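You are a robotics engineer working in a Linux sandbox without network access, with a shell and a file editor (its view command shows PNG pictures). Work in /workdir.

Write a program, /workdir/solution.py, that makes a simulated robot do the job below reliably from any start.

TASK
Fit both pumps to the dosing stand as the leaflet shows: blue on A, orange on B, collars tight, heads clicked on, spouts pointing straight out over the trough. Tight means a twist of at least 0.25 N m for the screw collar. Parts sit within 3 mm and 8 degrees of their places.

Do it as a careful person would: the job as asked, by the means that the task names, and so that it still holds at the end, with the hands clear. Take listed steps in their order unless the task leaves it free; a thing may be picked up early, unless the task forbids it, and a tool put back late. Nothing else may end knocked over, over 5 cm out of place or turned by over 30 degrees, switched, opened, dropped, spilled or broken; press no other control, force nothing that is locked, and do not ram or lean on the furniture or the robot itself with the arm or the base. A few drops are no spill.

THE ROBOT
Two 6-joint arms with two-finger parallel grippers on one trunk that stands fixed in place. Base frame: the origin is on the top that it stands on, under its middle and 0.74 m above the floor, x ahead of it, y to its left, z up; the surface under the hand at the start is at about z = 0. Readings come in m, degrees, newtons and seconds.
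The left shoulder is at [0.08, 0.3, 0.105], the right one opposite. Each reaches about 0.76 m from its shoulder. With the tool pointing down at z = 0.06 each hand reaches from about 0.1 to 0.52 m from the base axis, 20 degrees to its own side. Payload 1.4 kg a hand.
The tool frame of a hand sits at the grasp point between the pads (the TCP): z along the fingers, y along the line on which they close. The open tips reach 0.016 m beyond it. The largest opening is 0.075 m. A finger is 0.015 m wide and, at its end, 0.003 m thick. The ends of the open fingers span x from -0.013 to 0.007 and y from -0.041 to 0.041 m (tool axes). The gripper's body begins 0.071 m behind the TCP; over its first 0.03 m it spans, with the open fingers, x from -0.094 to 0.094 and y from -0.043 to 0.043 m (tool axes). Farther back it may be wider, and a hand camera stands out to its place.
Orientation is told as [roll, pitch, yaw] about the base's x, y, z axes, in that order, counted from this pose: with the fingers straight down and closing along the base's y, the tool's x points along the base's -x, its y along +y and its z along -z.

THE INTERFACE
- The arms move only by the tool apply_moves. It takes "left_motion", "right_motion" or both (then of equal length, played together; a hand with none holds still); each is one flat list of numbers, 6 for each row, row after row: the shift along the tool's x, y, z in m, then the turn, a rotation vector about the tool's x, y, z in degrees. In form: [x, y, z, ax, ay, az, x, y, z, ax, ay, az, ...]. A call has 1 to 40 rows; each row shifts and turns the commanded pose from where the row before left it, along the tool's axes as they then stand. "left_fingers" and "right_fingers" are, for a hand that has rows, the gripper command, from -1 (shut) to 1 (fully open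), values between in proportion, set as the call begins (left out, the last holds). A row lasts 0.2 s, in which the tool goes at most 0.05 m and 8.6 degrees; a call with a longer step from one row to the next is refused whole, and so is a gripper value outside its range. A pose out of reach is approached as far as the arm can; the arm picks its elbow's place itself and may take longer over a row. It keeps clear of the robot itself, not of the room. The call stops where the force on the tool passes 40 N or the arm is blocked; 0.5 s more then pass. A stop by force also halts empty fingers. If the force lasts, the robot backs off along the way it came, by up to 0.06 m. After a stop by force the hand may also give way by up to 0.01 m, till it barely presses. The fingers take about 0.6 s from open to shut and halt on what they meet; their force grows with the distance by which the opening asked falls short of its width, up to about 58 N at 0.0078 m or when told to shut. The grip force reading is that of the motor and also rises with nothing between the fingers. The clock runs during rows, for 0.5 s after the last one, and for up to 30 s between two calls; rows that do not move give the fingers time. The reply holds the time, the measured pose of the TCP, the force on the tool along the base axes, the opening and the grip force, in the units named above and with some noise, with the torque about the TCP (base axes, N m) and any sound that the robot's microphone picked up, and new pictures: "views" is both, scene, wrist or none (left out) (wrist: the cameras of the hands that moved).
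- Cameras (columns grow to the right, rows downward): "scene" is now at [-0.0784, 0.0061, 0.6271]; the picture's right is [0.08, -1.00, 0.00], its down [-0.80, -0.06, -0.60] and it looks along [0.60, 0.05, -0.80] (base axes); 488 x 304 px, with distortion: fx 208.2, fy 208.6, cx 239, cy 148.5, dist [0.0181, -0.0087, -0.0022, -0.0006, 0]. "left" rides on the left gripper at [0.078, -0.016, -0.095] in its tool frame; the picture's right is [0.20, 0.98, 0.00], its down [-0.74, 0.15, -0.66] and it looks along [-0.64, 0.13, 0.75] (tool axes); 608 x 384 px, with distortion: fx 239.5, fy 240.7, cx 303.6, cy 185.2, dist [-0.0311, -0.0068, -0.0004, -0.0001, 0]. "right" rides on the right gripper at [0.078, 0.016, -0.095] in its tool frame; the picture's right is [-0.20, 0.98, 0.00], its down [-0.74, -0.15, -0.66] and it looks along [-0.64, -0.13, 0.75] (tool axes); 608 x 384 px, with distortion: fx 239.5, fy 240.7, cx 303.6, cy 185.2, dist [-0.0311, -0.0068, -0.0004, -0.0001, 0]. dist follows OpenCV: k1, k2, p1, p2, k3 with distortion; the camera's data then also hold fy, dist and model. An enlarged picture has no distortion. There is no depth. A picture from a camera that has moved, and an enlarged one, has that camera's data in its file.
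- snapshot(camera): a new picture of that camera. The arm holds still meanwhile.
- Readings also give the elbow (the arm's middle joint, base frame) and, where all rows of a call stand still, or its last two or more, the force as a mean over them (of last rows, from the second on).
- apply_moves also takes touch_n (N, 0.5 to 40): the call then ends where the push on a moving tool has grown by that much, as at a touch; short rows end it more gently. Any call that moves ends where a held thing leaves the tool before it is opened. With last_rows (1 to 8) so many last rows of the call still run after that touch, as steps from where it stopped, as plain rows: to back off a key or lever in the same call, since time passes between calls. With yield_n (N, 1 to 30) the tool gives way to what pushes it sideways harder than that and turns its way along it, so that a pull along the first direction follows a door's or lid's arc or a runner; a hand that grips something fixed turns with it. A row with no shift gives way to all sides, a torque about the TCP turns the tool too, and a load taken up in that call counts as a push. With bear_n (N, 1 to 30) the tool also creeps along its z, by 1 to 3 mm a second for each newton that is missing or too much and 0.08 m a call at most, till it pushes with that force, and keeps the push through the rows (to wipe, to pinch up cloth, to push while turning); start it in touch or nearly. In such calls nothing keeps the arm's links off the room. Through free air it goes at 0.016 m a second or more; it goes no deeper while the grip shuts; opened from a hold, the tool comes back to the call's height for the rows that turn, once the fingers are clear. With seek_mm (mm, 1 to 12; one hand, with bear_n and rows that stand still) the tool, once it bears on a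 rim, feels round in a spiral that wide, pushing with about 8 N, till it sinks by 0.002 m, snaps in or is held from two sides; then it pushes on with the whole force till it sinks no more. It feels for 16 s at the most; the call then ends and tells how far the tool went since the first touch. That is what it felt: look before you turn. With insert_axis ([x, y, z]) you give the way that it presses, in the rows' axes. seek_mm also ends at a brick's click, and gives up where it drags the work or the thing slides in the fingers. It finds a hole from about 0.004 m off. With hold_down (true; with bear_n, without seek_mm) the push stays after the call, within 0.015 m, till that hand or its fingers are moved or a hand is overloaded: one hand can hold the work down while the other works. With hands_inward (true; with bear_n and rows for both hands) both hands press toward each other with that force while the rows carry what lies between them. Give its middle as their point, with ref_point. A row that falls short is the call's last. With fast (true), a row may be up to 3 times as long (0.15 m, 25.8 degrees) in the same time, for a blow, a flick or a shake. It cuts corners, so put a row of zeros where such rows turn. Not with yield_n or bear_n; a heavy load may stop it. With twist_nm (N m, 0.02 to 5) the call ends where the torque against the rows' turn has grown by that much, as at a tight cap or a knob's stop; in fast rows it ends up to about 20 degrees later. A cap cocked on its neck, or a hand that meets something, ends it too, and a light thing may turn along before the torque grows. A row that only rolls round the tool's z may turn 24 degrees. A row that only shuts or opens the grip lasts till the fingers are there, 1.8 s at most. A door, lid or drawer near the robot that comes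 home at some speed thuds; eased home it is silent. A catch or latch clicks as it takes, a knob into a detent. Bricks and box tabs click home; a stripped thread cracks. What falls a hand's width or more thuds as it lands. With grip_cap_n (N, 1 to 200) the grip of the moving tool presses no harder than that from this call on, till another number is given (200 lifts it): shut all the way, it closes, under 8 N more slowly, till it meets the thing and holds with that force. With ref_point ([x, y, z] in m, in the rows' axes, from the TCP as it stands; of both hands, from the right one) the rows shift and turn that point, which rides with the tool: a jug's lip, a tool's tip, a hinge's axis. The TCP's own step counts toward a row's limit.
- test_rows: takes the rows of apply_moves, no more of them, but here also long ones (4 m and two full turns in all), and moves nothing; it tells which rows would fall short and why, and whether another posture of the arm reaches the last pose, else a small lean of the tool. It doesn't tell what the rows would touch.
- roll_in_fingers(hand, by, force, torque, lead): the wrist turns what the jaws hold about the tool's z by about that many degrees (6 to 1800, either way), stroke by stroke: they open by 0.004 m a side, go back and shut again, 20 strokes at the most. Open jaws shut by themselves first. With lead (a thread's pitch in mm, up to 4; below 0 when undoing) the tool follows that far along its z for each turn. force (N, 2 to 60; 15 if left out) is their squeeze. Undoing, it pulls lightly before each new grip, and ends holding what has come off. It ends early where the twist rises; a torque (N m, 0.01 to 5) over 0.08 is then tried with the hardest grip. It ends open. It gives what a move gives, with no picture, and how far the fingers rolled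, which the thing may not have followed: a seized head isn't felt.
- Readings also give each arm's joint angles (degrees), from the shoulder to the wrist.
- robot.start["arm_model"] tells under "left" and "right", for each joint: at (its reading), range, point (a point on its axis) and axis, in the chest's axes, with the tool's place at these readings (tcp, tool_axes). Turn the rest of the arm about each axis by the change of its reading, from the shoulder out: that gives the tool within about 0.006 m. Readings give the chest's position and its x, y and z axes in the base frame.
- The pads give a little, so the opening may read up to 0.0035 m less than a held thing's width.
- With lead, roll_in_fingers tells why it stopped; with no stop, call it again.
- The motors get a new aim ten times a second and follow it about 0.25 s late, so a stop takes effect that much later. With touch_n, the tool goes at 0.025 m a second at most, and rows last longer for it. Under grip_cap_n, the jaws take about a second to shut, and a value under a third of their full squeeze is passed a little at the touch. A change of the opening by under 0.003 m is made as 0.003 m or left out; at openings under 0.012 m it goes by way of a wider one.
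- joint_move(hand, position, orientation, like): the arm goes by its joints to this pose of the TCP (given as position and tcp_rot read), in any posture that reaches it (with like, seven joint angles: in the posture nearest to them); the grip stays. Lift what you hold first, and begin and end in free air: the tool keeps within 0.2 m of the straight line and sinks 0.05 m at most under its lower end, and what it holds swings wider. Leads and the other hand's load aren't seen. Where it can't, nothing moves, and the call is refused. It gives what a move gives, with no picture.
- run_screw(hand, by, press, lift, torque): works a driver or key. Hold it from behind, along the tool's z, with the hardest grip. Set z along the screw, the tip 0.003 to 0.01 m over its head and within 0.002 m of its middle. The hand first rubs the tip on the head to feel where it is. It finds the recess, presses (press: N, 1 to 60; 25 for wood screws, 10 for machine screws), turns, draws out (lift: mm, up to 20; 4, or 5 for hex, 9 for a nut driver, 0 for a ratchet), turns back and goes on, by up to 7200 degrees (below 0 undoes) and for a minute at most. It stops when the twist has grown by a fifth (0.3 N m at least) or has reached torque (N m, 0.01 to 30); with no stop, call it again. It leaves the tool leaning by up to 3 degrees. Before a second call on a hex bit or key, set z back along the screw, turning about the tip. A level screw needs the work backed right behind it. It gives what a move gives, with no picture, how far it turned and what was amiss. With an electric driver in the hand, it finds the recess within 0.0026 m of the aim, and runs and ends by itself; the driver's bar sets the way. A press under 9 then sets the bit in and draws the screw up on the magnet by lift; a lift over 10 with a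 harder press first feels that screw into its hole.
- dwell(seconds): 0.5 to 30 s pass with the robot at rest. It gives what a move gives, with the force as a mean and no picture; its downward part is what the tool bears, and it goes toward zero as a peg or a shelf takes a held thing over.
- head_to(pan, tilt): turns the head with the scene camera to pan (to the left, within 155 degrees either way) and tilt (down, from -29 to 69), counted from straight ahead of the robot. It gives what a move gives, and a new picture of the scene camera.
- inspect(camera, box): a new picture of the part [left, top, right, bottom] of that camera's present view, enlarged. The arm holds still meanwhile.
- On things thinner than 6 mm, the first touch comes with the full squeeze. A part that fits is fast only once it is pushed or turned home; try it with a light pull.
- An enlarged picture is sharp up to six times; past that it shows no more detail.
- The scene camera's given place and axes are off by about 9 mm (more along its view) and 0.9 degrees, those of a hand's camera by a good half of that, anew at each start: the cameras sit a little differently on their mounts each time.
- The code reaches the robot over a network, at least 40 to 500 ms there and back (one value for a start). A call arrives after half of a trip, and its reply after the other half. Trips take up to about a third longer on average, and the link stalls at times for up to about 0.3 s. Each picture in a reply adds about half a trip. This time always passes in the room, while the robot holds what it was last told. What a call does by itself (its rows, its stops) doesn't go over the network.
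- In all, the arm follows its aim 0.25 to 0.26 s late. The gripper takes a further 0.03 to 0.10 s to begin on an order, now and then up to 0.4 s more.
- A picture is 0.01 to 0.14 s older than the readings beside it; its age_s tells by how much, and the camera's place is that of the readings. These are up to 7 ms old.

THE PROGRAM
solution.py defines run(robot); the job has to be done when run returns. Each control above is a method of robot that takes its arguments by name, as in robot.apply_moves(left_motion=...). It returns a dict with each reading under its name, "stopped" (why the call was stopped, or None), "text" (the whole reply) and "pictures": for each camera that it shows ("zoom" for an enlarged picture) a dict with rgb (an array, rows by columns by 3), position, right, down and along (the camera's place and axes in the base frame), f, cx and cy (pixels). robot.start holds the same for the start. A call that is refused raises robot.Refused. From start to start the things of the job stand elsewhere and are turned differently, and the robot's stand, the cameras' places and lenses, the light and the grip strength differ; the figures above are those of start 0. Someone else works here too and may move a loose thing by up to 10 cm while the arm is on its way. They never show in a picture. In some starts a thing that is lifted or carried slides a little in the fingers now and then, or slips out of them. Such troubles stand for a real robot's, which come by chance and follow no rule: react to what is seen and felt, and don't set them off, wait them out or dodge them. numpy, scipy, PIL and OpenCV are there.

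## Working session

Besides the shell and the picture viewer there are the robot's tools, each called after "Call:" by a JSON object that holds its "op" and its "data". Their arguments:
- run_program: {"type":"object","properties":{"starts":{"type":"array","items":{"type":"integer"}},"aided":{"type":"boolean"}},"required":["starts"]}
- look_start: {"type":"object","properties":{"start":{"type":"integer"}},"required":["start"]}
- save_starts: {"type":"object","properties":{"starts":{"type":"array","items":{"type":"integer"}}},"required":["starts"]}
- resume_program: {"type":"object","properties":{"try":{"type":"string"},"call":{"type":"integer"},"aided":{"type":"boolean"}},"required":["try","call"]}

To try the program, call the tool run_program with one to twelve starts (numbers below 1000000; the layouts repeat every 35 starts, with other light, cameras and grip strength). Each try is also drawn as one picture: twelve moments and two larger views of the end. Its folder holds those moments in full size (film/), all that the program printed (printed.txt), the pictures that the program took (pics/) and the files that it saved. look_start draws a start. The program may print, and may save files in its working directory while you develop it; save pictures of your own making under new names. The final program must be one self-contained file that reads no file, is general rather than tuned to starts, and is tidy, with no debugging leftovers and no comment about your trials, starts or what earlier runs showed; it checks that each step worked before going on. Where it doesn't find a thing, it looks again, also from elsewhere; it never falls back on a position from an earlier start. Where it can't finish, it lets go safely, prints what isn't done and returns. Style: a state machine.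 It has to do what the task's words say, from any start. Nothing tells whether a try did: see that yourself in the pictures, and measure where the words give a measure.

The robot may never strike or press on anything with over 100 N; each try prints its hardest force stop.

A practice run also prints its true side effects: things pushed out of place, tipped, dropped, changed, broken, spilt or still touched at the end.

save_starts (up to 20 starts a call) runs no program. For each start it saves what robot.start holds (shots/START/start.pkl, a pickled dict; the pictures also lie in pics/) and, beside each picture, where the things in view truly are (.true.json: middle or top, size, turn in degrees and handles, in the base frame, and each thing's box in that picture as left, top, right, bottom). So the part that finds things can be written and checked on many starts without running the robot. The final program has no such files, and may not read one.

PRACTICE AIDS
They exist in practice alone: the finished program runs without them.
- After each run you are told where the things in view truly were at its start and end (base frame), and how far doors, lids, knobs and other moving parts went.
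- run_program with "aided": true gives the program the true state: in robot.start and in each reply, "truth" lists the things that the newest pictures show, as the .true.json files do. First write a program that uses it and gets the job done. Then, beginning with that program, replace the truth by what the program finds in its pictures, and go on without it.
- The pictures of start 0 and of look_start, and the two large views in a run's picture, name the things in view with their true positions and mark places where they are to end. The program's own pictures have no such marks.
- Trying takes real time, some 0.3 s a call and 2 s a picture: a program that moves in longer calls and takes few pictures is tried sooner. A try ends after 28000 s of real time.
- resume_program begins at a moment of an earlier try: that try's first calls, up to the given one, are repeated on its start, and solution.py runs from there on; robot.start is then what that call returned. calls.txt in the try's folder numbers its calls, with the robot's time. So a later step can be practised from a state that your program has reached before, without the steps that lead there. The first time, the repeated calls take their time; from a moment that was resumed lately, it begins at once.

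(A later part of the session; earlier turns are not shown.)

```bash
cd /workdir && cat src/70_job.py
```

```text
# ---------------------------------------------------------------- the job

# For each kind of part: the height of its seat over the neck, and how far above that it comes clear.
SEATS = {'barrel': (0.0, 97 * MM), 'collar': (-13 * MM, 72.5 * MM), 'ring': (7 * MM, 52.5 * MM),
         'head': (49.8 * MM, 10 * MM)}
THREAD_DEPTH = 9 * MM
PIN_LENGTH = 9.5 * MM
FUMBLES = frame(origin=np.vstack([np.zeros((2, 3)), circle(1.2 * MM, 0, 4)]))


class Step:
    """One line of the leaflet: a part of this kind goes on the pump of this paint."""

    def __init__(self, scene, name, paint):
        self.name, self.paint = name, paint
        self.choices = [part for part in scene.parts if part.kind.name == name and part.kind.paint in (paint, BLACK)]
        self.barrel = scene.barrels[paint]
        self.base = scene.stand if name == 'barrel' else self.barrel
        height, self.entry = SEATS[name]
        self.local = (frame(origin=NECKS[paint]) @ spin(EZ, heading(TO_TROUGH)) if name == 'barrel'
                      else shift(z=height))
        self.part = None
        self.done = False
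        self.setbacks = self.regrips = self.searches = 0
        self.doubted = set()

    @property
    def seat(self):
        return self.base.pose @ self.local

    def __str__(self):
        return f'the {self.name} of the {PAINT_NAMES[self.paint]} pump'


class Job:
    """A state machine: each state is a method that returns the next one."""

    def __init__(self, robot):
        self.scene = Scene(robot)
        self.planner = Planner(self.scene)
        self.steps = [Step(self.scene, name, paint) for name in SEATS for paint in PAINT_NAMES]
        self.step, self.arm = self.steps[0], self.scene.arms[0]
        self.part = self.plan = self.stroke = None
        self.state = self.begin

    def advance(self):
        try:
            self.state = self.state()
        except Setback as setback:
            print(f'Setback with {self.step}: {setback}')
            self.step.setbacks += 1
            self.state = self.recover if self.step.setbacks <= 8 else self.give_up

    # Finding and choosing

    def begin(self):
        for arm in self.scene.arms:
            arm.glide(tool_pose((0.36, 0.3 * arm.side, 0.2), 0, 20 * DEG), 25 * MM)
            self.park(arm)
        self.scene.survey()
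        for arm in self.scene.arms:
            self.search_with([arm])
            self.search_with([arm])
        return self.choose

    def search(self):
        self.step.searches += 1
        if self.step.searches % 5 == 0:
            raise Setback('it is nowhere to be seen')
        self.search_with(self.scene.arms)
        return self.choose

    def choose(self):
        if all(step.done for step in self.steps):
            return self.finish
        self.step = step = next(step for step in self.steps if not step.done)
        if not self.scene.stand.known:
            raise Setback('the stand is nowhere to be seen')
        if step.part:
            self.part = step.part
            return self.take_collar
        parts = [part for part in step.choices if part in self.scene.loose_parts()]
        if not parts:
            return self.search
        options = []
        for part in parts:
            seatings = self.planner.seatings(part, step)
            plan = self.planner.direct(part, postures_of(part), seatings)
            if plan:
                options.append((plan.cost, part, plan))
            if not plan or plan.cost > 5:
                cost, plan, _, _ = self.planner.aside(part, self.planner.picks(part), seatings)
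                options.append((cost + 2, part, plan))
        _, self.part, self.plan = min(options, key=lambda option: option[0])
        if self.plan is None:
            raise Setback('neither hand can take it')
        self.arm = self.plan.arm
        self.part.reframe(inverse(self.part.pose) @ self.plan.pose)
        return self.approach

    # Taking and carrying

    def approach(self):
        arm, part, plan = self.arm, self.part, self.plan
        arm.set_jaws(plan.grips.width + SLACK)
        self.travel(arm, backed_off(part.pose @ plan.tool, HOVER))
        self.heed(self.scene.look(arm.camera))
        self.heed(self.scene.look(arm.camera, part.corners), part)
        arm.settle(backed_off(part.pose @ plan.tool, 25 * MM), 2 * MM)
        return self.grasp

    def grasp(self):
        arm, part, plan = self.arm, self.part, self.plan
        arm.settle(part.pose @ plan.tool, 2 * MM)
        self.heed(self.scene.look(arm.camera, part.corners))
        arm.settle(part.pose @ plan.tool, MM)
        arm.set_jaws(0, 30)
        if abs(arm.opening - plan.grips.width) > 5 * MM:
            part.known = False
            raise Setback('the jaws did not close on it')
        part.attach(arm.tool)
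        arm.load = part
        arm.glide(self.planner.way_up(arm), 8 * MM)
        self.find_in_hand(2.5, 6.0)
        return self.carry

    def carry(self):
        arm, part, step = self.arm, self.part, self.step
        turns = spin(EZ, np.arange(0, 360 if part.kind.round else 1, 5) * DEG)
        costs = self.planner.rate_seating(arm, part, step.seat @ inverse(part.local @ turns), step,
                                          self.plan.grips.width + SLACK)
        if not self.plan.grips.for_fitting or costs.min() > 4 + self.plan.cost:
            return self.set_aside
        part.reframe(turns[costs.argmin()])
        self.travel(arm, self.tool_over_seat(step.entry + 10 * MM))
        self.find_in_hand(1.0, 3.0)
        self.heed(self.scene.look(arm.camera))
        return getattr(self, 'fit_' + step.name)

    def set_aside(self):
        self.step.regrips += 1
        if self.step.regrips > 6:
            return self.give_up
        self.lay_down(self.planner.seatings(self.part, self.step))
        return self.choose if self.part.known else self.review

    # Fitting

    def fit_barrel(self):
        arm = self.arm
        arm.settle(self.tool_over_seat(103 * MM), 2 * MM, self.point_of_part(-97 * MM))
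        self.watch()
        arm.settle(self.tool_over_seat(101 * MM), 2 * MM, self.point_of_part(-97 * MM))
        if not self.lower_to(58 * MM, 8 * MM):
            raise Setback('the dip tube does not go in')
        self.watch(False)
        arm.settle(self.tool_over_seat(48 * MM), MM, self.point_of_part(-42 * MM))
        if not (self.lower_to(25 * MM, 10 * MM) and self.lower_to(1 * MM, 20 * MM)):
            raise Setback('it sticks in the neck')
        return self.release

    def fit_collar(self):
        self.thread_on_stem(17.8 * MM)
        self.lower_to(20 * MM)
        self.watch()
        self.arm.settle(self.tool_over_seat(15.5 * MM), MM, self.point_of_part(0.0))
        return self.release

    def fit_ring(self):
        self.thread_on_stem(0.0)
        self.lower_to(4 * MM)
        return self.release

    def fit_head(self):
        arm = self.arm
        arm.set_jaws(0)
        for offset in FUMBLES:
            arm.settle(self.tool_over_seat(14 * MM), 2 * MM, self.point_of_part(0.0))
            self.watch()
            arm.settle(offset @ self.tool_over_seat(11.5 * MM), 0.5 * MM, self.point_of_part(0.0))
            arm.glide(offset @ self.tool_over_seat(5 * MM), 2 * MM, False)
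            for force in (5, 9):
                arm.push(offset @ self.tool_over_seat(6 * MM), self.point_of_part(0.0), force)
            self.watch()
            if self.height() < 7.3 * MM:
                return self.press
            arm.glide(self.tool_over_seat(14 * MM), free=False)
        raise Setback('it does not go onto the pin')

    def press(self):
        arm = self.arm
        for force in range(13, 32, 3):
            reply = arm.push(self.tool_over_seat(3 * MM), self.point_of_part(0.0), force)
            if 'snap' in reply['text'] or 'click' in reply['text']:
                break
        arm.push(self.tool_over_seat(self.height()), self.point_of_part(0.0), -6)
        self.watch()
        if self.height() > 2.5 * MM:
            raise Setback('it comes off under a light pull')
        return self.release

    def release(self):
        arm, part, step = self.arm, self.part, self.step
        arm.relax()
        arm.set_jaws(self.plan.grips.width + SLACK)
        arm.load = None
        step.part = part
        part.put(step.base, step.local @ shift(z=THREAD_DEPTH * (step.name == 'collar')),
                 part.play(np.array([0.6, 0.6, 2.0]), 1.5))
        arm.glide(shift(z=HOVER) @ arm.tool.pose)
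        self.watch()
        step.done = step.name != 'collar'
        return self.choose

    # Screwing a collar down

    def take_collar(self):
        self.arm, self.stroke = self.planner.stroke(self.part, self.step)
        self.arm.set_jaws(COLLAR_WIDTH + SLACK)
        self.travel(self.arm, shift(z=HOVER) @ self.stroke_poses()[-1])
        self.watch()
        self.arm.glide(self.stroke_poses()[-1])
        return self.screw

    def screw(self):
        arm, part = self.arm, self.part
        self.scene.stand.loosen(spread_of(np.array([0.4, 0.4, 0]), np.array([0, 0, 0.2])))
        part.loosen(part.play(np.array([0.2, 0.2, 1.0]), 0.4))
        self.watch(False)
        arm.drive(arm.postures(self.stroke_poses()[::-1]))
        self.watch(False)
        poses = self.stroke_poses()
        arm.settle(poses[0], 1.2 * MM, PAD)
        arm.set_jaws(0, 40)
        left = self.height()
        poses = shift(z=-np.minimum(np.linspace(0, 1.2 * MM, len(poses)), max(left, 0))) @ poses
        swing = (6 if left > 2 * MM else 3.5) * DEG
        poses = [pose for a, b in zip(poses, poses[1:]) for pose in steps_between(a, b, 0.01, swing)]
        if not arm.drive(arm.postures(np.array(poses)), False, twist_nm=0.25):
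            return self.tighten
        arm.set_jaws(COLLAR_WIDTH + SLACK)
        return self.screw

    def tighten(self):
        arm, part = self.arm, self.part
        axis = inverse(arm.tool.pose) @ part.pose
        for _ in range(8):
            arm.send([arm.aim @ axis @ spin(EZ, -2 * DEG) @ inverse(axis)], 0, grip_cap_n=200)
            if arm.moment[2] > 0.65:
                break
        arm.relax()
        arm.set_jaws(COLLAR_WIDTH + SLACK)
        self.scene.stand.loosen(spread_of(np.array([1, 1, 0]), np.array([0, 0, 0.6])))
        part.loosen(part.play(np.array([0.2, 0.2, 1.0]), 0.4))
        arm.glide(shift(z=HOVER) @ arm.tool.pose)
        self.watch()
        self.step.done = True
        return self.choose

    # Setbacks and the end

    def recover(self):
        """Gets the hand clear of whatever it was doing."""
        arm, part = self.arm, self.arm.load
        arm.relax()
        if part and abs(arm.opening - self.plan.grips.width) > 0.4 * self.plan.grips.width:
            part.attach(self.scene.room)
            part.known, arm.load = False, None
        if not arm.load:
            arm.set_jaws(arm.opening + SLACK)
        for _ in range(5):
            higher = backed_off(arm.tool.pose, 25 * MM)
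            if self.planner.gaps(arm, arm.joints[None])[0] > 15 * MM or joint_room(arm.postures(higher)) < 0:
                break
            arm.glide(higher, 6 * MM, False)
        return self.review

    def review(self):
        """Looks everything over anew."""
        self.scene.find_fixtures()
        for arm in self.scene.arms:
            self.park(arm)
        self.scene.survey()
        if not self.arm.load:
            return self.choose
        self.find_in_hand(4.0, 15.0)
        return self.carry

    def give_up(self):
        with contextlib.suppress(Setback):
            self.recover()
            if self.arm.load:
                self.lay_down([])
            self.park(self.arm)
        print('Not done:', ', '.join(str(step) for step in self.steps if not step.done))

    def finish(self):
        for arm in self.scene.arms:
            self.park(arm)
        print('Both pumps are fitted.')

    # Helpers

    def tool_over_seat(self, height):
        return self.step.seat @ shift(z=height) @ inverse(self.part.local)

    def point_of_part(self, height):
        return carry(self.part.local, EZ * height)

    def height(self):
        """How far the part is above its seat."""
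        return (inverse(self.step.seat) @ self.part.pose)[2, 3]

    def stroke_poses(self):
        neck = self.scene.stand.pose @ frame(origin=NECKS[self.step.paint])
        return neck @ shift(z=carry(inverse(neck), self.part.pose[:3, 3])[2]) @ self.stroke

    def lower_to(self, height, shortfall=4 * MM):
        """Lowers the part toward its seat, and tells whether it got about there."""
        self.arm.glide(self.tool_over_seat(height), 4 * MM, False)
        return self.height() < height + shortfall

    def thread_on_stem(self, hole):
        """Brings the hole, which begins at that height in the part, over the pin and onto the stem."""
        arm, at_pin = self.arm, self.step.entry - hole
        arm.settle(self.tool_over_seat(self.step.entry + 4 * MM), 2 * MM, self.point_of_part(hole))
        for offset in FUMBLES:
            self.watch()
            if self.height() > at_pin:
                arm.settle(self.tool_over_seat(at_pin + 3 * MM), 1.2 * MM, self.point_of_part(hole))
            arm.settle(offset @ self.tool_over_seat(at_pin - PIN_LENGTH + 3 * MM), 0.5 * MM, self.point_of_part(hole))
            arm.glide(offset @ self.tool_over_seat(at_pin - PIN_LENGTH - 9 * MM), 3 * MM, False)
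            if self.height() < at_pin - PIN_LENGTH - 4 * MM:
                return
            arm.glide(self.tool_over_seat(at_pin - PIN_LENGTH + 3 * MM))
        raise Setback('it does not go onto the stem')

    def lay_down(self, seatings):
        """Sets the held part down on a free spot, if possible one from which it can be fitted."""
        arm, part, plan = self.arm, self.part, self.plan
        _, plan, held, resting = self.planner.aside(part, [Plan(0.0, arm, part.pose, plan.grips, inverse(part.local))],
                                                    seatings)
        if plan is None:
            raise Setback('there is no room to set it down')
        self.travel(arm, backed_off(held @ plan.tool, HOVER))
        self.find_in_hand(1.0, 3.0)
        self.heed(self.scene.look(arm.camera))
        arm.settle(shift(z=8 * MM) @ held @ inverse(part.local), 2 * MM)
        arm.glide(held @ inverse(part.local), 4 * MM, False)
        arm.set_jaws(plan.grips.width + SLACK)
        arm.load = None
        part.put(self.scene.room, resting, part.play(3, 6))
        arm.glide(backed_off(arm.tool.pose, HOVER), 8 * MM)
        part.known = self.scene.look(arm.camera, part.corners).get(part, False)

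    def slacken(self, millimetres, degrees):
        """Allows that the held part has slid or turned between the jaws by about this much."""
        arm, part, middle = self.arm, self.part, self.plan.grips.middle
        pivot = transfer(frame(origin=middle[:3, 3]))
        part.loosen(pivot @ part.play(millimetres, degrees) @ pivot.T)
        ends = carry(middle, [EZ * 0.01, -EZ * 0.01])
        across = part.local[1, :3]
        gains = np.hstack([[across, across], np.cross(ends, across)]) @ part.gain_from(arm.tool)
        self.scene.room.measure(gains, -carry(part.local, ends)[:, 1], np.eye(2) * (0.6 * MM) ** 2)

    def find_in_hand(self, millimetres, degrees):
        self.slacken(millimetres, degrees)
        self.heed(self.scene.refine(self.arm.camera.take(self.part.corners), [self.part]), self.part)

    def watch(self, also_from_head=True):
        """Looks closely at the part and the pump that it goes on."""
        if self.arm.load:
            self.slacken(0.5, 1.5)
        neck = self.scene.stand.pose @ frame(origin=NECKS[self.step.paint])
        points = np.vstack([self.part.corners, carry(neck, circle(0.025, -0.016))])
        verdicts = {}
        for camera in [self.arm.camera] + [self.scene.camera] * also_from_head:
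            for thing, found in self.scene.look(camera, points[points[:, 2] > 0.09]).items():
                verdicts[thing] = found or verdicts.get(thing, False)
        self.heed(verdicts)

    def heed(self, verdicts, needed=None):
        """A thing that wasn't found is a setback: always if it is needed, else once in a step."""
        missed = {thing for thing, found in verdicts.items() if not found} - self.step.doubted
        if needed and not verdicts.get(needed):
            missed.add(needed)
        self.step.doubted |= missed
        if missed:
            raise Setback('not found where expected: ' + ', '.join(sorted(thing.name for thing in missed)))

    def search_with(self, arms):
        self.arm, pose = self.planner.vantage(arms)
        self.travel(self.arm, pose)
        self.scene.search(self.arm.camera)

    def travel(self, arm, pose):
        for other in self.scene.arms:
            if other is not arm:
                self.park(other)
        arm.drive(self.planner.route(arm, arm.postures(pose)))

    def park(self, arm):
        pose = tool_pose((0.14, 0.56 * arm.side, 0.2), 72 * DEG * arm.side, 20 * DEG)
        if length(arm.tool.pose[:3, 3] - pose[:3, 3]) > 0.04:
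            arm.drive(self.planner.route(arm, arm.postures(pose)))


def run(robot):
    job = Job(robot)
    while job.state:
        job.advance()
```

```bash
cd /workdir && cat src/45_arm.py src/40_belief.py
```

```text
# ---------------------------------------------------------------- cameras and arms

class Setback(Exception):
    """A step did not go as it should."""


class Camera(Place):
    FINEST = 0.2 * MM    # The least that a pixel is to span; the models are no truer than that.

    def __init__(self, robot, name, lens, parent, local, covariance, arm=None):
        super().__init__(parent, local, covariance)
        self.robot, self.name, self.lens, self.arm = robot, name, lens, arm
        self.told_mount = local
        lens.camera = self

    def take(self, points=None):
        """A new view: the whole one, or enlarged to what holds these points of the room."""
        if points is None:
            view = View(self.robot.snapshot(camera=self.name)['pictures'][self.name], self)
        else:
            view = View(self.robot.inspect(camera=self.name, box=self.box(points))['pictures']['zoom'], self)
        if self.arm:
            self.arm.take_in_pose(view.told @ inverse(self.told_mount), self.arm.joints, 0.2 * DEG)
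        return view

    def box(self, points):
        size = np.array([self.lens.width, self.lens.height])
        points = carry(inverse(self.pose), points)
        pixels = np.clip(self.lens.pixels(points), 0, size)
        least = max(1 / 6, self.lens.focal[0] * self.FINEST / max(points[:, 2].mean(), 0.06))
        half = size / 2 * np.clip((np.ptp(pixels, axis=0) / size).max() * 1.2 + 0.03, least, 0.95)
        middle = np.clip((pixels.min(0) + pixels.max(0)) / 2, half, size - half)
        return np.clip([middle - half, middle + half], 0, size).ravel().tolist()


class Arm:
    """Moves one arm. Its poses are true ones, as far as the cameras have shown them; postures are as read."""

    WANDER = spread_of(1.0, 0.25)
    JITTER = spread_of(0.12, 0.08)

    def __init__(self, robot, room, name):
        self.robot, self.name, self.side = robot, name, SIDES[name]
        self.mounting = shift(0.06, 0.3 * self.side)
        self.foot = Place(room, self.mounting, spread_of(2.5, 0.6))
        self.linkage = Linkage(self.foot)
        self.flange = Place(self.linkage, np.eye(4), spread_of(3, 1.7))
        self.tool = Place(self.flange, np.eye(4), self.WANDER)
        self.fingers = [Thing(self.tool, finger_kind(side), 'finger') for side in (1, -1)]
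        self.load = None
        self.take_in(robot.start)
        self.aim = self.reading
        self.leads = np.array([-JOINT_FRICTION, JOINT_FRICTION])
        lens = View(robot.start['pictures'][name])
        self.camera = Camera(robot, name, lens, self.tool, inverse(self.reading) @ lens.told,
                             spread_of(np.array([3, 3, 6]), 0.45), self)

    @property
    def joints(self):
        return self.linkage.joints

    def take_in(self, reply):
        tilt = Rotation.from_euler('xyz', reply[self.name + '_tcp_rot'], degrees=True).as_matrix()
        swing, shoulder, _, elbow, pitch, bend, roll = reply[self.name + '_joint angles']
        joints = np.array([-self.side * swing, shoulder, elbow, pitch, self.side * (bend - 90), self.side * roll])
        self.take_in_pose(frame(tilt, reply[self.name + '_position']) @ TOOL_DOWN, joints * DEG, 0.04 * DEG)
        self.opening = reply[self.name + '_width']
        self.force = np.array(reply[self.name + '_ft_force'])
        self.moment = np.array(reply[self.name + '_moment'])
        for side, finger in zip((1, -1), self.fingers):
            finger.local = shift(y=side * self.opening / 2)

    def take_in_pose(self, reading, joints, doubt):
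        """Takes in a reading of the tool's pose, together with joint angles that are that doubtful."""
        self.reading = reading
        links = self.mounting @ link_poses(joints)
        slopes = joint_slopes(links)
        joints = joints + slopes.T @ np.linalg.solve(slopes @ slopes.T + spread_of(0.08, 0.04) / doubt ** 2,
                                                     twist_of(inverse(links[-1]) @ reading))
        kept = np.exp(-length(joints - self.joints))
        self.tool.local = nudge(twist_of(self.tool.local) * kept)
        self.tool.loosen(self.WANDER * (1 - kept ** 2) + self.JITTER, kept)
        self.linkage.set(joints)

    def postures(self, poses):
        """The postures that bring the tool truly to these poses."""
        joints = solve_joints(inverse(self.foot.pose) @ poses @ inverse(self.flange.local @ self.tool.local))
        return joints - self.linkage.error(joints - self.linkage.errors[:6])

    def links(self, postures):
        links = self.foot.pose @ self.linkage.links(postures)
        links[-1] = links[-1] @ self.flange.local @ self.tool.local
        return links

    def casings(self, camera):
        """What of this arm, fingers aside, may hide things from that camera."""
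        links = self.links(self.joints)
        bodies = [(PALM, links[-1])] + [(shape, links[k]) for k, shape in LINK_CASINGS.items()]
        return bodies[:3] if camera is self.camera else bodies + [(HAND_CASING, links[-1])]

    def balls(self, postures, opening):
        """Centres (for each posture) and radii of balls that fill the hand and the forearm."""
        links = self.links(postures)
        sets = [(links[-1], jaw_balls(opening)), (links[-1], HAND_BALLS * (1, self.side, 1, 1))]
        sets += [(links[k], balls) for k, balls in LINK_BALLS.items()]
        return (np.concatenate([carry(link, balls[:, :3]) for link, balls in sets], -2),
                np.concatenate([balls[:, 3] for _, balls in sets]))

    def send(self, aims, opening=None, **options):
        """One call, with a row for each of these commanded poses. Only a stop on twist is no setback."""
        rows = []
        for before, after in zip([self.aim, *aims], aims):
            rows += (twist_of(inverse(before) @ after) / (1, 1, 1, DEG, DEG, DEG)).round(7).tolist()
        options[self.name + '_motion'] = rows
        if opening is not None:
            options[self.name + '_fingers'] = float(np.clip(2 * opening / WIDEST - 1, -1, 1))
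        try:
            reply = self.robot.apply_moves(**options)
        except self.robot.Refused as refusal:
            raise Setback(f'a move was refused: {refusal}') from refusal
        self.take_in(reply)
        self.aim = self.reading if reply['stopped'] or {'bear_n', 'yield_n'} & set(options) else aims[-1]
        if reply['stopped'] and 'twist_nm' not in options:
            raise Setback(reply['stopped'])
        return reply

    def command(self, postures, **options):
        """Commands these postures, one a row if they are close enough. Gives the last reply."""
        aims = [self.aim]
        for aim in self.mounting @ link_poses(np.asarray(postures))[-1]:
            aims += steps_between(aims[-1], aim, 48 * MM, 8.3 * DEG)
        for first in range(1, len(aims), 40):
            reply = self.send(aims[first:first + 40], **options)
            if reply['stopped']:
                break
        return reply

    def drive(self, postures, free=True, **options):
        """Goes through the postures, and tells whether to the end.

        Each joint is led by as much as friction holds it back, either way; moves in free air teach how much.
        """
        postures = np.asarray(postures)
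        if joint_room(postures).min() < min(joint_room(self.joints), 0) - DEG:
            raise Setback('a pose is out of reach')
        ways = [np.zeros(6)]
        for step in np.diff([self.joints, *postures], axis=0):
            ways.append(np.clip(ways[-1] + step / (0.08 * DEG), -1, 1))
        ahead = (np.rint(ways[1:]) + 1) / 2
        if self.command(postures + self.leads[0] * (1 - ahead) + self.leads[1] * ahead, **options)['stopped']:
            return False
        if free:
            lag = np.clip(postures[-1] - self.joints, -0.4 * DEG, 0.4 * DEG)
            self.leads += 0.5 * lag * [ahead[-1] == 0, ahead[-1] == 1]
        return True

    def push(self, pose, point, force):
        """Has a point of the tool, which rests on something in that pose, bear down on it without tilting."""
        posture = self.postures(pose)
        down = -force * pose[2, :3]
        torques = np.concatenate([down, np.cross(point, down)]) @ joint_slopes(link_poses(posture))
        aim = self.mounting @ link_poses(posture + self.leads.mean(0) + torques / JOINT_STIFFNESS)[-1]
        return self.send(steps_between(self.aim, aim, 6 * MM, 2 * DEG))

    def glide(self, pose, stride=12 * MM, free=True):
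        """Takes the tool straight to that pose."""
        self.drive(self.postures(np.array(steps_between(self.tool.pose, pose, stride, 4 * DEG))), free)

    def settle(self, pose, tolerance=0.8 * MM, point=np.zeros(3)):
        """Glides there, and again, until that point of the tool is close enough; height counts less."""
        for attempt in range(8):
            miss = length((carry(pose, point) - carry(self.tool.pose, point)) * (1, 1, 0.6))
            tilt = length(turn_of(inverse(pose) @ self.tool.pose))
            if max(miss / tolerance, tilt / DEG) < 1 + 0.3 * max(attempt - 3, 0):
                return
            if attempt > 2 and miss > 5 * MM:
                raise Setback(f'something holds the {self.name} hand back')
            self.glide(pose)

    def relax(self):
        """Stops pressing on whatever the hand has met."""
        self.send(steps_between(self.aim, self.reading, 10 * MM, 4 * DEG))

    def set_jaws(self, opening, force=200):
        self.send([self.aim] * 2, opening, grip_cap_n=force)
# ---------------------------------------------------------------- where everything is believed to be

def spread_of(millimetres, degrees):
    """The covariance of a twist with these deviations (one number, or one for each axis)."""
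    return np.diag(np.concatenate([np.ones(3) * millimetres * MM, np.ones(3) * degrees * DEG]) ** 2)


class Room:
    """The base frame. It keeps one Kalman filter over all the places in it: cameras, arms and things."""

    pose = np.eye(4)

    def __init__(self):
        self.room = self
        self.covariance = np.zeros((0, 0))
        self.places = []

    def gain(self):
        return np.zeros((6, len(self.covariance)))

    def join(self, place, covariance):
        start = len(self.covariance)
        self.covariance = block_diag(self.covariance, covariance)
        self.places.append(place)
        return slice(start, len(self.covariance))

    def learn(self, gains, prior, values, posterior):
        """Takes in a measurement of the numbers that these gains give, told as its prior and posterior."""
        weights = self.covariance @ gains.T @ inverse(prior)
        covariance = self.covariance - weights @ (prior - posterior) @ weights.T
        self.covariance = (covariance + covariance.T) / 2
        change = weights @ values
        for place in self.places:
            place.correct(change[place.span])

    def measure(self, gains, values, noise):
        """Takes in a plain measurement with that covariance."""
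        prior = gains @ self.covariance @ gains.T + noise
        self.learn(gains, prior, values, 0 * prior)


class Place:
    """A frame whose pose on its parent is uncertain."""

    def __init__(self, parent, local, covariance):
        self.room, self.parent, self.local = parent.room, parent, local
        self.span = self.room.join(self, covariance)

    @property
    def pose(self):
        return self.parent.pose @ self.local

    def own_gain(self):
        return np.eye(6)

    def gain(self):
        """How this frame twists with each number of the filter."""
        gain = transfer(inverse(self.local)) @ self.parent.gain()
        gain[:, self.span] += self.own_gain()
        return gain

    def gain_from(self, other):
        return self.gain() - transfer(inverse(self.pose) @ other.pose) @ other.gain()

    def correct(self, change):
        self.local = self.local @ nudge(change)

    def loosen(self, covariance, kept=1.0):
        """Adds doubt, and keeps only that share of the old one."""
        self.room.covariance[self.span] *= kept
        self.room.covariance[:, self.span] *= kept
        self.room.covariance[self.span, self.span] += covariance

    def put(self, parent, local, covariance):
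        self.parent, self.local = parent, local
        self.loosen(covariance, 0.0)

    def remap(self, gain):
        mapping = np.eye(len(self.room.covariance))
        mapping[self.span] = gain
        self.room.covariance = mapping @ self.room.covariance @ mapping.T

    def attach(self, parent):
        """Changes the parent and stays where it is."""
        self.remap(self.gain_from(parent))
        self.parent, self.local = parent, inverse(parent.pose) @ self.pose

    def reframe(self, change):
        """Moves the frame on a body that looks the same afterwards."""
        self.remap(transfer(inverse(change)) @ self.gain_from(self.parent))
        self.local = self.local @ change


class Linkage(Place):
    """An arm from foot to tool. Each joint is off its reading by a fixed angle and by its sag."""

    def __init__(self, foot):
        super().__init__(foot, np.eye(4), np.diag([0.03] * 6 + [0.001, 0.005, 0.005, 0.02, 0.02, 0.001]) ** 2)
        self.errors = np.zeros(12)
        self.joints = np.zeros(6)

    def error(self, joints):
        return self.errors[:6] + self.errors[6:] * weight_torques(joints)

    def links(self, joints):
        return link_poses(joints + self.error(joints))

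    def set(self, joints):
        self.joints = joints
        self.local = self.links(joints)[-1]

    def own_gain(self):
        slopes = joint_slopes(self.links(self.joints))
        return np.hstack([slopes, slopes * weight_torques(self.joints)])

    def correct(self, change):
        self.errors = self.errors + change
        self.set(self.joints)


class Thing(Place):
    """Something that can be seen. It counts only while it is known where it is."""

    def __init__(self, parent, kind, name):
        super().__init__(parent, np.eye(4), spread_of(0.01, 0.01))
        self.kind, self.name = kind, name
        self.known = False

    @property
    def body(self):
        return self.kind.shape, self.pose

    @property
    def corners(self):
        return carry(self.pose, self.kind.cloud)

    def play(self, millimetres, degrees):
        """The covariance of a move by about this much; a round part's turn about its axis doesn't count."""
        return spread_of(millimetres, np.multiply(degrees, (1, 1, not self.kind.round)))

    @contextlib.contextmanager
    def supposed(self, pose):
        """For trying things out: meanwhile it lies so."""
        local, self.local = self.local, inverse(self.parent.pose) @ pose
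        try:
            yield
        finally:
            self.local = local
```

```bash
cd /workdir && cat src/50_scene.py dev.py build.py lg.sh off.py
```

```text
# ---------------------------------------------------------------- the table and what is on it

PAINT_NAMES = {BLUE: 'blue', ORANGE: 'orange'}
RING_HEIGHTS = {BLUE: 12, ORANGE: 27}


class Scene:
    """Keeps track of all things, from whatever picture is handed in."""

    TILES = [grid([0.13, 0.52], [y - 0.2, y + 0.2], [0.0]) for y in (0.0, 0.32, -0.32)]
    SPOTS = grid(np.arange(0.1, 0.56, 0.03), np.arange(-0.54, 0.55, 0.03), [0.015])
    STANDING = spread_of(np.array([8, 8, 0.15]), np.array([0.05, 0.05, 3]))

    def __init__(self, robot):
        self.room = Room()
        self.arms = [Arm(robot, self.room, name) for name in SIDES]
        lens = View(robot.head_to(pan=0, tilt=57)['pictures']['scene'])
        self.camera = Camera(robot, 'scene', lens, self.room, lens.told, spread_of(np.array([6, 6, 10]), 0.9))
        self.stand = Thing(self.room, stand_kind(), 'stand')
        self.boards = [Thing(self.room, board_kind(side), name + ' board') for name, side in SIDES.items()]
        self.leaflet = Thing(self.room, leaflet_kind(), 'leaflet')
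        self.ranges = {self.stand: ((0.12, 0.5), (-0.3, 0.31), (0, 360)),
                       self.boards[0]: ((0.15, 0.55), (-0.05, 0.51), (-138, -41)),
                       self.boards[1]: ((0.15, 0.55), (-0.5, 0.06), (-138, -41)),
                       self.leaflet: ((0.4, 0.75), (-0.35, 0.36), (-126, -50))}
        self.fixtures = list(self.ranges)
        self.barrels = self.pair(barrel_kind)
        self.rings = self.pair(lambda paint: ring_kind(paint, RING_HEIGHTS[paint]))
        self.heads = self.pair(head_kind)
        collar = collar_kind()
        self.collars = [Thing(self.room, collar, 'collar') for _ in PAINT_NAMES]
        self.parts = [*self.barrels.values(), *self.collars, *self.rings.values(), *self.heads.values()]
        self.unseen = np.ones(len(self.SPOTS))
        for arm in self.arms:
            self.refine(arm.camera.lens, arm.fingers)

    def pair(self, kind_of):
        kinds = {paint: kind_of(paint) for paint in PAINT_NAMES}
        return {paint: Thing(self.room, kind, f'{PAINT_NAMES[paint]} {kind.name}') for paint, kind in kinds.items()}

    def things(self, but=()):
        return [thing for thing in self.fixtures + self.parts if thing.known and thing not in but]

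    def bodies(self, camera, but=()):
        """All that may hide something from that camera, as shapes with their poses in the room."""
        things = self.things(but) + [finger for arm in self.arms for finger in arm.fingers if finger not in but]
        return ([thing.body for thing in things] + [(FOOTING, np.eye(4))]
                + [body for arm in self.arms for body in arm.casings(camera)])

    def ground(self, points):
        """The height of the table or the board under each point."""
        height = np.zeros(points.shape[:-1])
        for board in self.boards:
            if board.known:
                height[(np.abs(carry(inverse(board.pose), points)[..., :2]) < (0.095, 0.1)).all(-1)] = BOARD_TOP
        return height

    def clearance(self, centres, radii, but=()):
        """How far each ball is from the nearest thing, up to 40 mm."""
        flat, radii = centres.reshape(-1, 3), np.broadcast_to(radii, centres.shape[:-1]).ravel()
        gaps = np.minimum(flat[:, 2] - radii, 40 * MM)
        squares = (flat ** 2).sum(1)
        for pose, blocks in [(np.eye(4), FOOTING_BLOCKS)] + [(t.pose, t.kind.blocks) for t in self.things(but)]:
            for block in blocks:
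                middle = carry(pose, block.pose[:3, 3])
                near = np.flatnonzero(squares - 2 * (flat @ middle) + middle @ middle
                                      < (block.radius + radii + gaps) ** 2)
                if len(near):
                    gaps[near] = np.minimum(gaps[near], block.distance(pose, flat[near]) - radii[near])
        return gaps.reshape(centres.shape[:-1])

    def showing(self, view, thing):
        """How many edge samples of a thing should show in a view, and which share of all that is."""
        to_camera = inverse(view.pose)
        others = [(shape, to_camera @ pose) for shape, pose in self.bodies(view.camera, [thing])]
        edges = Edges(view, thing.kind.shape, to_camera @ thing.pose, others)
        return len(edges.points), len(edges.points) / edges.expected

    def fit(self, view, things, play=0.0):
        """Fits things to a view as far as the doubt about them, and this play, lets them move."""
        to_camera = inverse(view.pose)
        bodies = [(thing.kind.shape, to_camera @ thing.pose) for thing in things]
        others = [(shape, to_camera @ pose) for shape, pose in self.bodies(view.camera, things)]
        gains = np.vstack([thing.gain_from(view.camera) for thing in things])
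        prior = gains @ self.room.covariance @ gains.T + block_diag(*[self.blur(*body) + play for body in bodies])
        return gains, prior, best_fit(view, bodies, others, prior)

    def refine(self, view, things):
        """Learns from where these things show. Tells, for each that is in view, whether it was found."""
        shares = {thing: self.showing(view, thing) for thing in things}
        tracked = [thing for thing in things if shares[thing][0] >= 25]
        missed = []
        while tracked:
            gains, prior, fit = self.fit(view, tracked)
            if fit.support.min() >= 0.6:
                self.room.learn(gains, prior, fit.twists, fit.covariance)
                break
            missed.append(tracked.pop(fit.support.argmin()))
        return {thing: thing in tracked or self.retrace(view, thing)
                for thing in things if thing in tracked or (thing in missed and shares[thing][1] > 0.3)}

    def retrace(self, view, thing):
        """Seeks a thing close to where it was, as if it had been nudged."""
        play = self.STANDING if thing in self.fixtures else thing.play(4, 10)
        gains, prior, fit = self.fit(view, [thing], play)
        if fit.support[0] < 0.78 or fit.hits[0] < 25:
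            return False
        thing.loosen(play)
        self.room.learn(gains, prior, fit.twists, fit.covariance)
        return True

    @staticmethod
    def blur(shape, pose):
        """The doubt that a good fit leaves, most of it in the distance."""
        sight = inverse(pose)[:3, 3] - shape.middle
        deep = np.concatenate([sight * (0.002 + 0.12 * MM / min(shape.radius, 0.05)), np.zeros(3)])
        return spread_of(0.1 + 0.3 * length(sight), 0.012 / shape.radius) + np.outer(deep, deep)

    def look(self, camera, points=None):
        """Looks at these points, or all round, and learns from whatever shows."""
        return self.refine(camera.take(points), self.things())

    def in_sight(self, camera, pose):
        """Which spots of the table a camera sees well from that pose."""
        points, rays = carry(inverse(pose), self.SPOTS), pose[:3, 3] - self.SPOTS
        seen = (camera.lens.within(camera.lens.pixels(points), 20) & (points[:, 2] > 0.03)
                & (rays[:, 2] > 0.5 * length(rays)))
        passed = self.SPOTS[seen] + rays[seen] / rays[seen, 2:] * np.linspace(0.015, 0.08, 5)[:, None, None]
        seen[seen] = (self.clearance(passed, 0.0, self.parts) > 10 * MM).all(0)
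        return seen

    def search(self, camera):
        """Looks all round with that camera, also for what is missing."""
        view = camera.take()
        self.refine(view, self.things())
        self.unseen[self.in_sight(camera, camera.pose)] *= 0.1
        self.find_parts([view])

    def find_fixtures(self):
        view = self.camera.take()
        verdicts = self.refine(view, [thing for thing in self.fixtures if thing.known])
        missing = [thing for thing in self.fixtures if not verdicts.get(thing, thing.known)]
        for thing in missing:
            thing.known = False
        for thing in missing:
            pose, support = find_fixture(view, thing.kind, *self.ranges[thing], self.bodies(self.camera, self.parts))
            thing.put(self.room, on_table(*pose[:2, 3], heading(pose[:, 0])), self.STANDING)
            thing.known = support > 0.6
        self.refine(view, [thing for thing in missing if thing.known])

    def loose_parts(self):
        return [part for part in self.parts if part.known and part.parent is self.room]

    def missing_parts(self):
        return [part for part in self.parts if not part.known]

    def survey(self):
        """Looks over the whole table with the head's camera."""
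        self.find_fixtures()
        views = [self.camera.take(tile) for tile in self.TILES]
        verdicts = [self.refine(view, self.things()) for view in views]
        for part in self.loose_parts():
            votes = [verdict[part] for verdict in verdicts if part in verdict]
            part.known = any(votes) or not votes
        self.find_parts(views)
        self.unseen[:] = 1.0
        self.search(self.camera)

    def sightings(self, view, paint, near=None):
        """For each patch of that paint, how each missing kind would explain it."""
        search = Search(view, self.bodies(view.camera), self.ground)
        kinds = dict.fromkeys(part.kind for part in self.missing_parts() if part.kind.paint == paint)
        patches = search.patches(paint) if kinds else []
        if near is not None:
            patches = [patch for patch in patches if length(view.ground(patch[0], near[2]) - near) < 0.045]
        found = [(kind, search.sighting(kind, *patch)) for patch in patches for kind in kinds]
        return [(sighting.score, kind, sighting, view) for kind, sighting in found if sighting]

    def find_parts(self, views):
        """Seeks the missing parts in these views, and confirms each find in an enlarged picture."""
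        for paint in (BLUE, ORANGE, BLACK):
            leads = [lead for view in views for lead in self.sightings(view, paint)]
            tried = []
            for score, kind, sighting, view in sorted(leads, key=lambda lead: -lead[0]):
                spot = carry(sighting.pose, kind.anchor)
                if score < 0.4 or all(part.kind is not kind for part in self.missing_parts()):
                    continue
                if any(length(spot - old) < 0.025 for old in tried):
                    continue
                tried.append(spot)
                close = view.camera.take(np.vstack([carry(sighting.pose, kind.shape.corners),
                                                    spot + grid([-0.04, 0.04], [-0.04, 0.04], [0])]))
                self.refine(close, self.things())
                score, kind, sighting, _ = max(self.sightings(close, paint, spot), key=lambda lead: lead[0],
                                               default=(0, None, None, None))
                if score > 0.66:
                    part = next(part for part in self.missing_parts() if part.kind is kind)
                    part.put(close.camera, inverse(close.pose) @ sighting.pose, sighting.covariance + spread_of(0.5, 1))
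                    part.attach(self.room)
                    part.known = True
# ---- development harness
import sys,os,time,pickle,io,json,glob,traceback
sys.path.insert(0,'/workdir')
np.set_printoptions(precision=1,suppress=True,linewidth=200)
CFG=json.load(open('/workdir/cfg.json'))
LOG=open('log.txt','w')
def log(*a): LOG.write(' '.join(map(str,a))+'\n'); LOG.flush()
T0=time.time()
U=np.array([MM]*3+[DEG]*3)
class Tap:
    def __init__(s,robot): s._r=robot; s.start=robot.start; s.Refused=robot.Refused; s.n=0; s.t=0; s.truth={}; s.last=robot.start
    def __getattr__(s,n):
        fn=getattr(s._r,n)
        def g(**k):
            if time.time()-T0>CFG.get('wall',2400): raise TimeoutError('wall cap')
            r=fn(**k); s.n+=1; s.t=r.get('time_s',s.t); s.last=r
            if r.get('truth'): s.truth=r['truth']
            extra=[l for l in r['text'].split('\n') if not l.startswith(('left_','right_','time_s','chest','head pan','left joints','right joints','stops so far'))] if n not in('inspect','snapshot') else []
            if extra or r['stopped']: log(f'   [{s.n}] {n}',{a:b for a,b in k.items() if 'motion' not in a},' | '.join(extra).replace('; the commanded pose is now the measured one',''))
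            return r
        return g
def overlay(view,bodies,others=()):
    im=cv2.resize(np.clip(view.rgb,0,255).astype(np.uint8),None,fx=1.5,fy=1.5,interpolation=cv2.INTER_CUBIC)
    for k,(sh,P) in enumerate(bodies):
        e=Edges(view,sh,P,[b for j,b in enumerate(bodies) if j!=k]+list(others))
        for u,o in zip(e.pixels,e.outline):
            x,y=np.rint((u+0.5)*1.5-0.5).astype(int); cv2.circle(im,(int(x),int(y)),1,(0,255,0) if o else (255,0,255),-1)
    return im
_refine=Scene.refine
def refine(self,view,things):
    rel=lambda:{t:inverse(view.pose)@t.pose for t in things}
    a=rel(); v=_refine(self,view,things); b=rel(); n=self.camera.robot.n
    bad=[t.name for t in v if not v[t]]
    big=[f'{t.name}{twist_of(inverse(a[t])@b[t])[:5]/U[:5]}' for t in v if v[t] and (length(twist_of(inverse(a[t])@b[t])[:5]/U[:5])>2.5 and t is getattr(JOB,'part',None) or t.parent is not self.room and t.name!='finger' and length(twist_of(inverse(a[t])@b[t])[:5]/U[:5])>1)]
    log(f'   [{n}] see {view.camera.name} f{view.focal[0]:.0f} ok {len(v)-len(bad)}',*(['MISS',bad] if bad else []),*big)
    C=inverse(view.pose)
    cv2.imwrite(f'o{n:03d}.jpg',overlay(view,[(t.kind.shape,C@t.pose) for t in things],[(s,C@p) for s,p in self.bodies(view.camera,things)])[...,::-1])
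    return v
Scene.refine=refine
JOB=None
_print=print
def print(*a): _print(*a); log('PRINT',*a)
_settle=Arm.settle
def settle(self,pose,tolerance=0.8*MM,point=np.zeros(3)):
    n=self.robot.n
    try: _settle(self,pose,tolerance,point)
    finally:
        if self.robot.n-n>3: log(f'   [{self.robot.n}] settle x{self.robot.n-n} tol {tolerance*1000:.1f}',(carry(self.tool.pose,point)-carry(pose,point))*1000,'F',self.force)
Arm.settle=settle
_retrace=Scene.retrace
def retrace(self,view,thing):
    a=thing.pose; r=_retrace(self,view,thing)
    if r: log('      retraced',thing.name,twist_of(inverse(a)@thing.pose)/U)
    return r
Scene.retrace=retrace
_drive=Arm.drive; _command=Arm.command; MOVES=open('moves.pkl','wb')
def command(self,postures,**k): self._cmd=np.array(postures); return _command(self,postures,**k)
def drive(self,postures,free=True,**k):
    q=self.joints; r=_drive(self,postures,free,**k)
    if free: pickle.dump((self.name,self.robot.n,q,np.array(postures),self._cmd,self.joints),MOVES); MOVES.flush()
    return r
Arm.drive=drive; Arm.command=command
_glide=Arm.glide
def glide(self,pose,stride=12*MM,free=True):
    _glide(self,pose,stride,free)
    if not free: log(f'   [{self.robot.n}] felt miss',(self.tool.pose[:3,3]-pose[:3,3])*1000,where(JOB))
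Arm.glide=glide
class Pk(pickle.Pickler):
    def persistent_id(s,o):
        if isinstance(o,Tap): return 'robot'
        if isinstance(o,type) and globals().get(o.__name__) is o and o.__module__==Job.__module__: return o.__name__
class Up(pickle.Unpickler):
    def persistent_load(s,i): return s.robot if i=='robot' else globals()[i]
def where(job):
    o=''
    if job.step and job.part and job.part.parent is not job.scene.room: o+=f' part-seat {twist_of(inverse(job.step.seat)@job.part.pose)/U}'
    if job.arm: o+=f' w {job.arm.opening*1000:.1f} F {job.arm.force}'
    return o
def run(robot):
    global JOB
    robot=Tap(robot); t0=time.time()
    if robot.start['time_s']>0:
        start=os.getcwd().split('start')[-1].split('_')[0]
        f=glob.glob(f"/workdir/runs/{CFG['from']}_start{start}/k{CFG['call']:03d}_*.pkl")
        f=max(f,key=os.path.getmtime) if 'state' not in CFG else [x for x in f if CFG['state'] in x][0]
        u=Up(open(f,'rb')); u.robot=robot; job=u.load(); robot.n=CFG['call']
        for a in job.scene.arms: a.take_in(robot.start)
    else: job=Job(robot)
    JOB=job
    if CFG.get('patch'): exec(open('/workdir/'+CFG['patch']).read(),globals())
    try:
      while job.state:
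        name=job.state.__name__
        log(f'[{robot.n}] t={robot.t:.0f} cpu={time.process_time():.0f} {name.upper()} {job.step}'+where(job))
        if name=='approach': p=job.plan; log('   plan',p.arm.name,'cost %.1f'%p.cost,'at',p.grips.middle[:3,3]*1000,'lean %.0f'%(np.arctan2(-p.tool[2,0],-p.tool[2,2])/DEG))
        if name in CFG.get('keep',[]) or name.startswith('fit'):
            with open(f'k{robot.n:03d}_{name}.pkl','wb') as f: Pk(f).dump(job)
        if f'{name} {job.step}'.startswith(CFG.get('stop','#')): break
        job.advance()
    except Exception as e:
        log(traceback.format_exc()); print('CRASH',repr(e))
    log('end',robot.n,robot.t,'wall %.0f'%(time.time()-t0))
import glob,sys
src='\n\n'.join(open(f).read().strip('\n')+'\n' for f in sorted(glob.glob('/workdir/src/*.py')))
open('/workdir/lib.py','w').write(src)
if len(sys.argv)>1:
    extra='' if sys.argv[1]=='final' else '\n\n'+open(sys.argv[1]).read()
    open('/workdir/solution.py','w').write(src+extra)
#!/bin/bash
# lg.sh run start from to : log lines between calls, without plain looks
awk -v a=$3 -v b=$4 '{ if (match($0,/\[[0-9]+\]/)) n=substr($0,RSTART+1,RLENGTH-2)+0; if(n>=a&&n<=b) print }' /workdir/runs/$1_start$2/log.txt | grep -v "see .* ok [0-9]*$" | sed 's/ cpu=[0-9]*//; s/ the \([a-z]*\) of the \([a-z]*\) pump/ \2 \1/; s/  */ /g; s/\[ /[/g; s/part-seat/ps/' | cut -c1-${5:-150}
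from dbg import *
import lib,pickle,glob,time,sys
class Up(pickle.Unpickler):
    def persistent_load(s,i): return None if i=='robot' else getattr(lib,i)
def job(run,start,k=''):
    return Up(open(sorted(glob.glob(f'/workdir/runs/{run}_start{start}/k{k}*.pkl'))[0],'rb')).load()
def lean(p): return np.arctan2(-p.tool[2,0],-p.tool[2,2])/DEG
```

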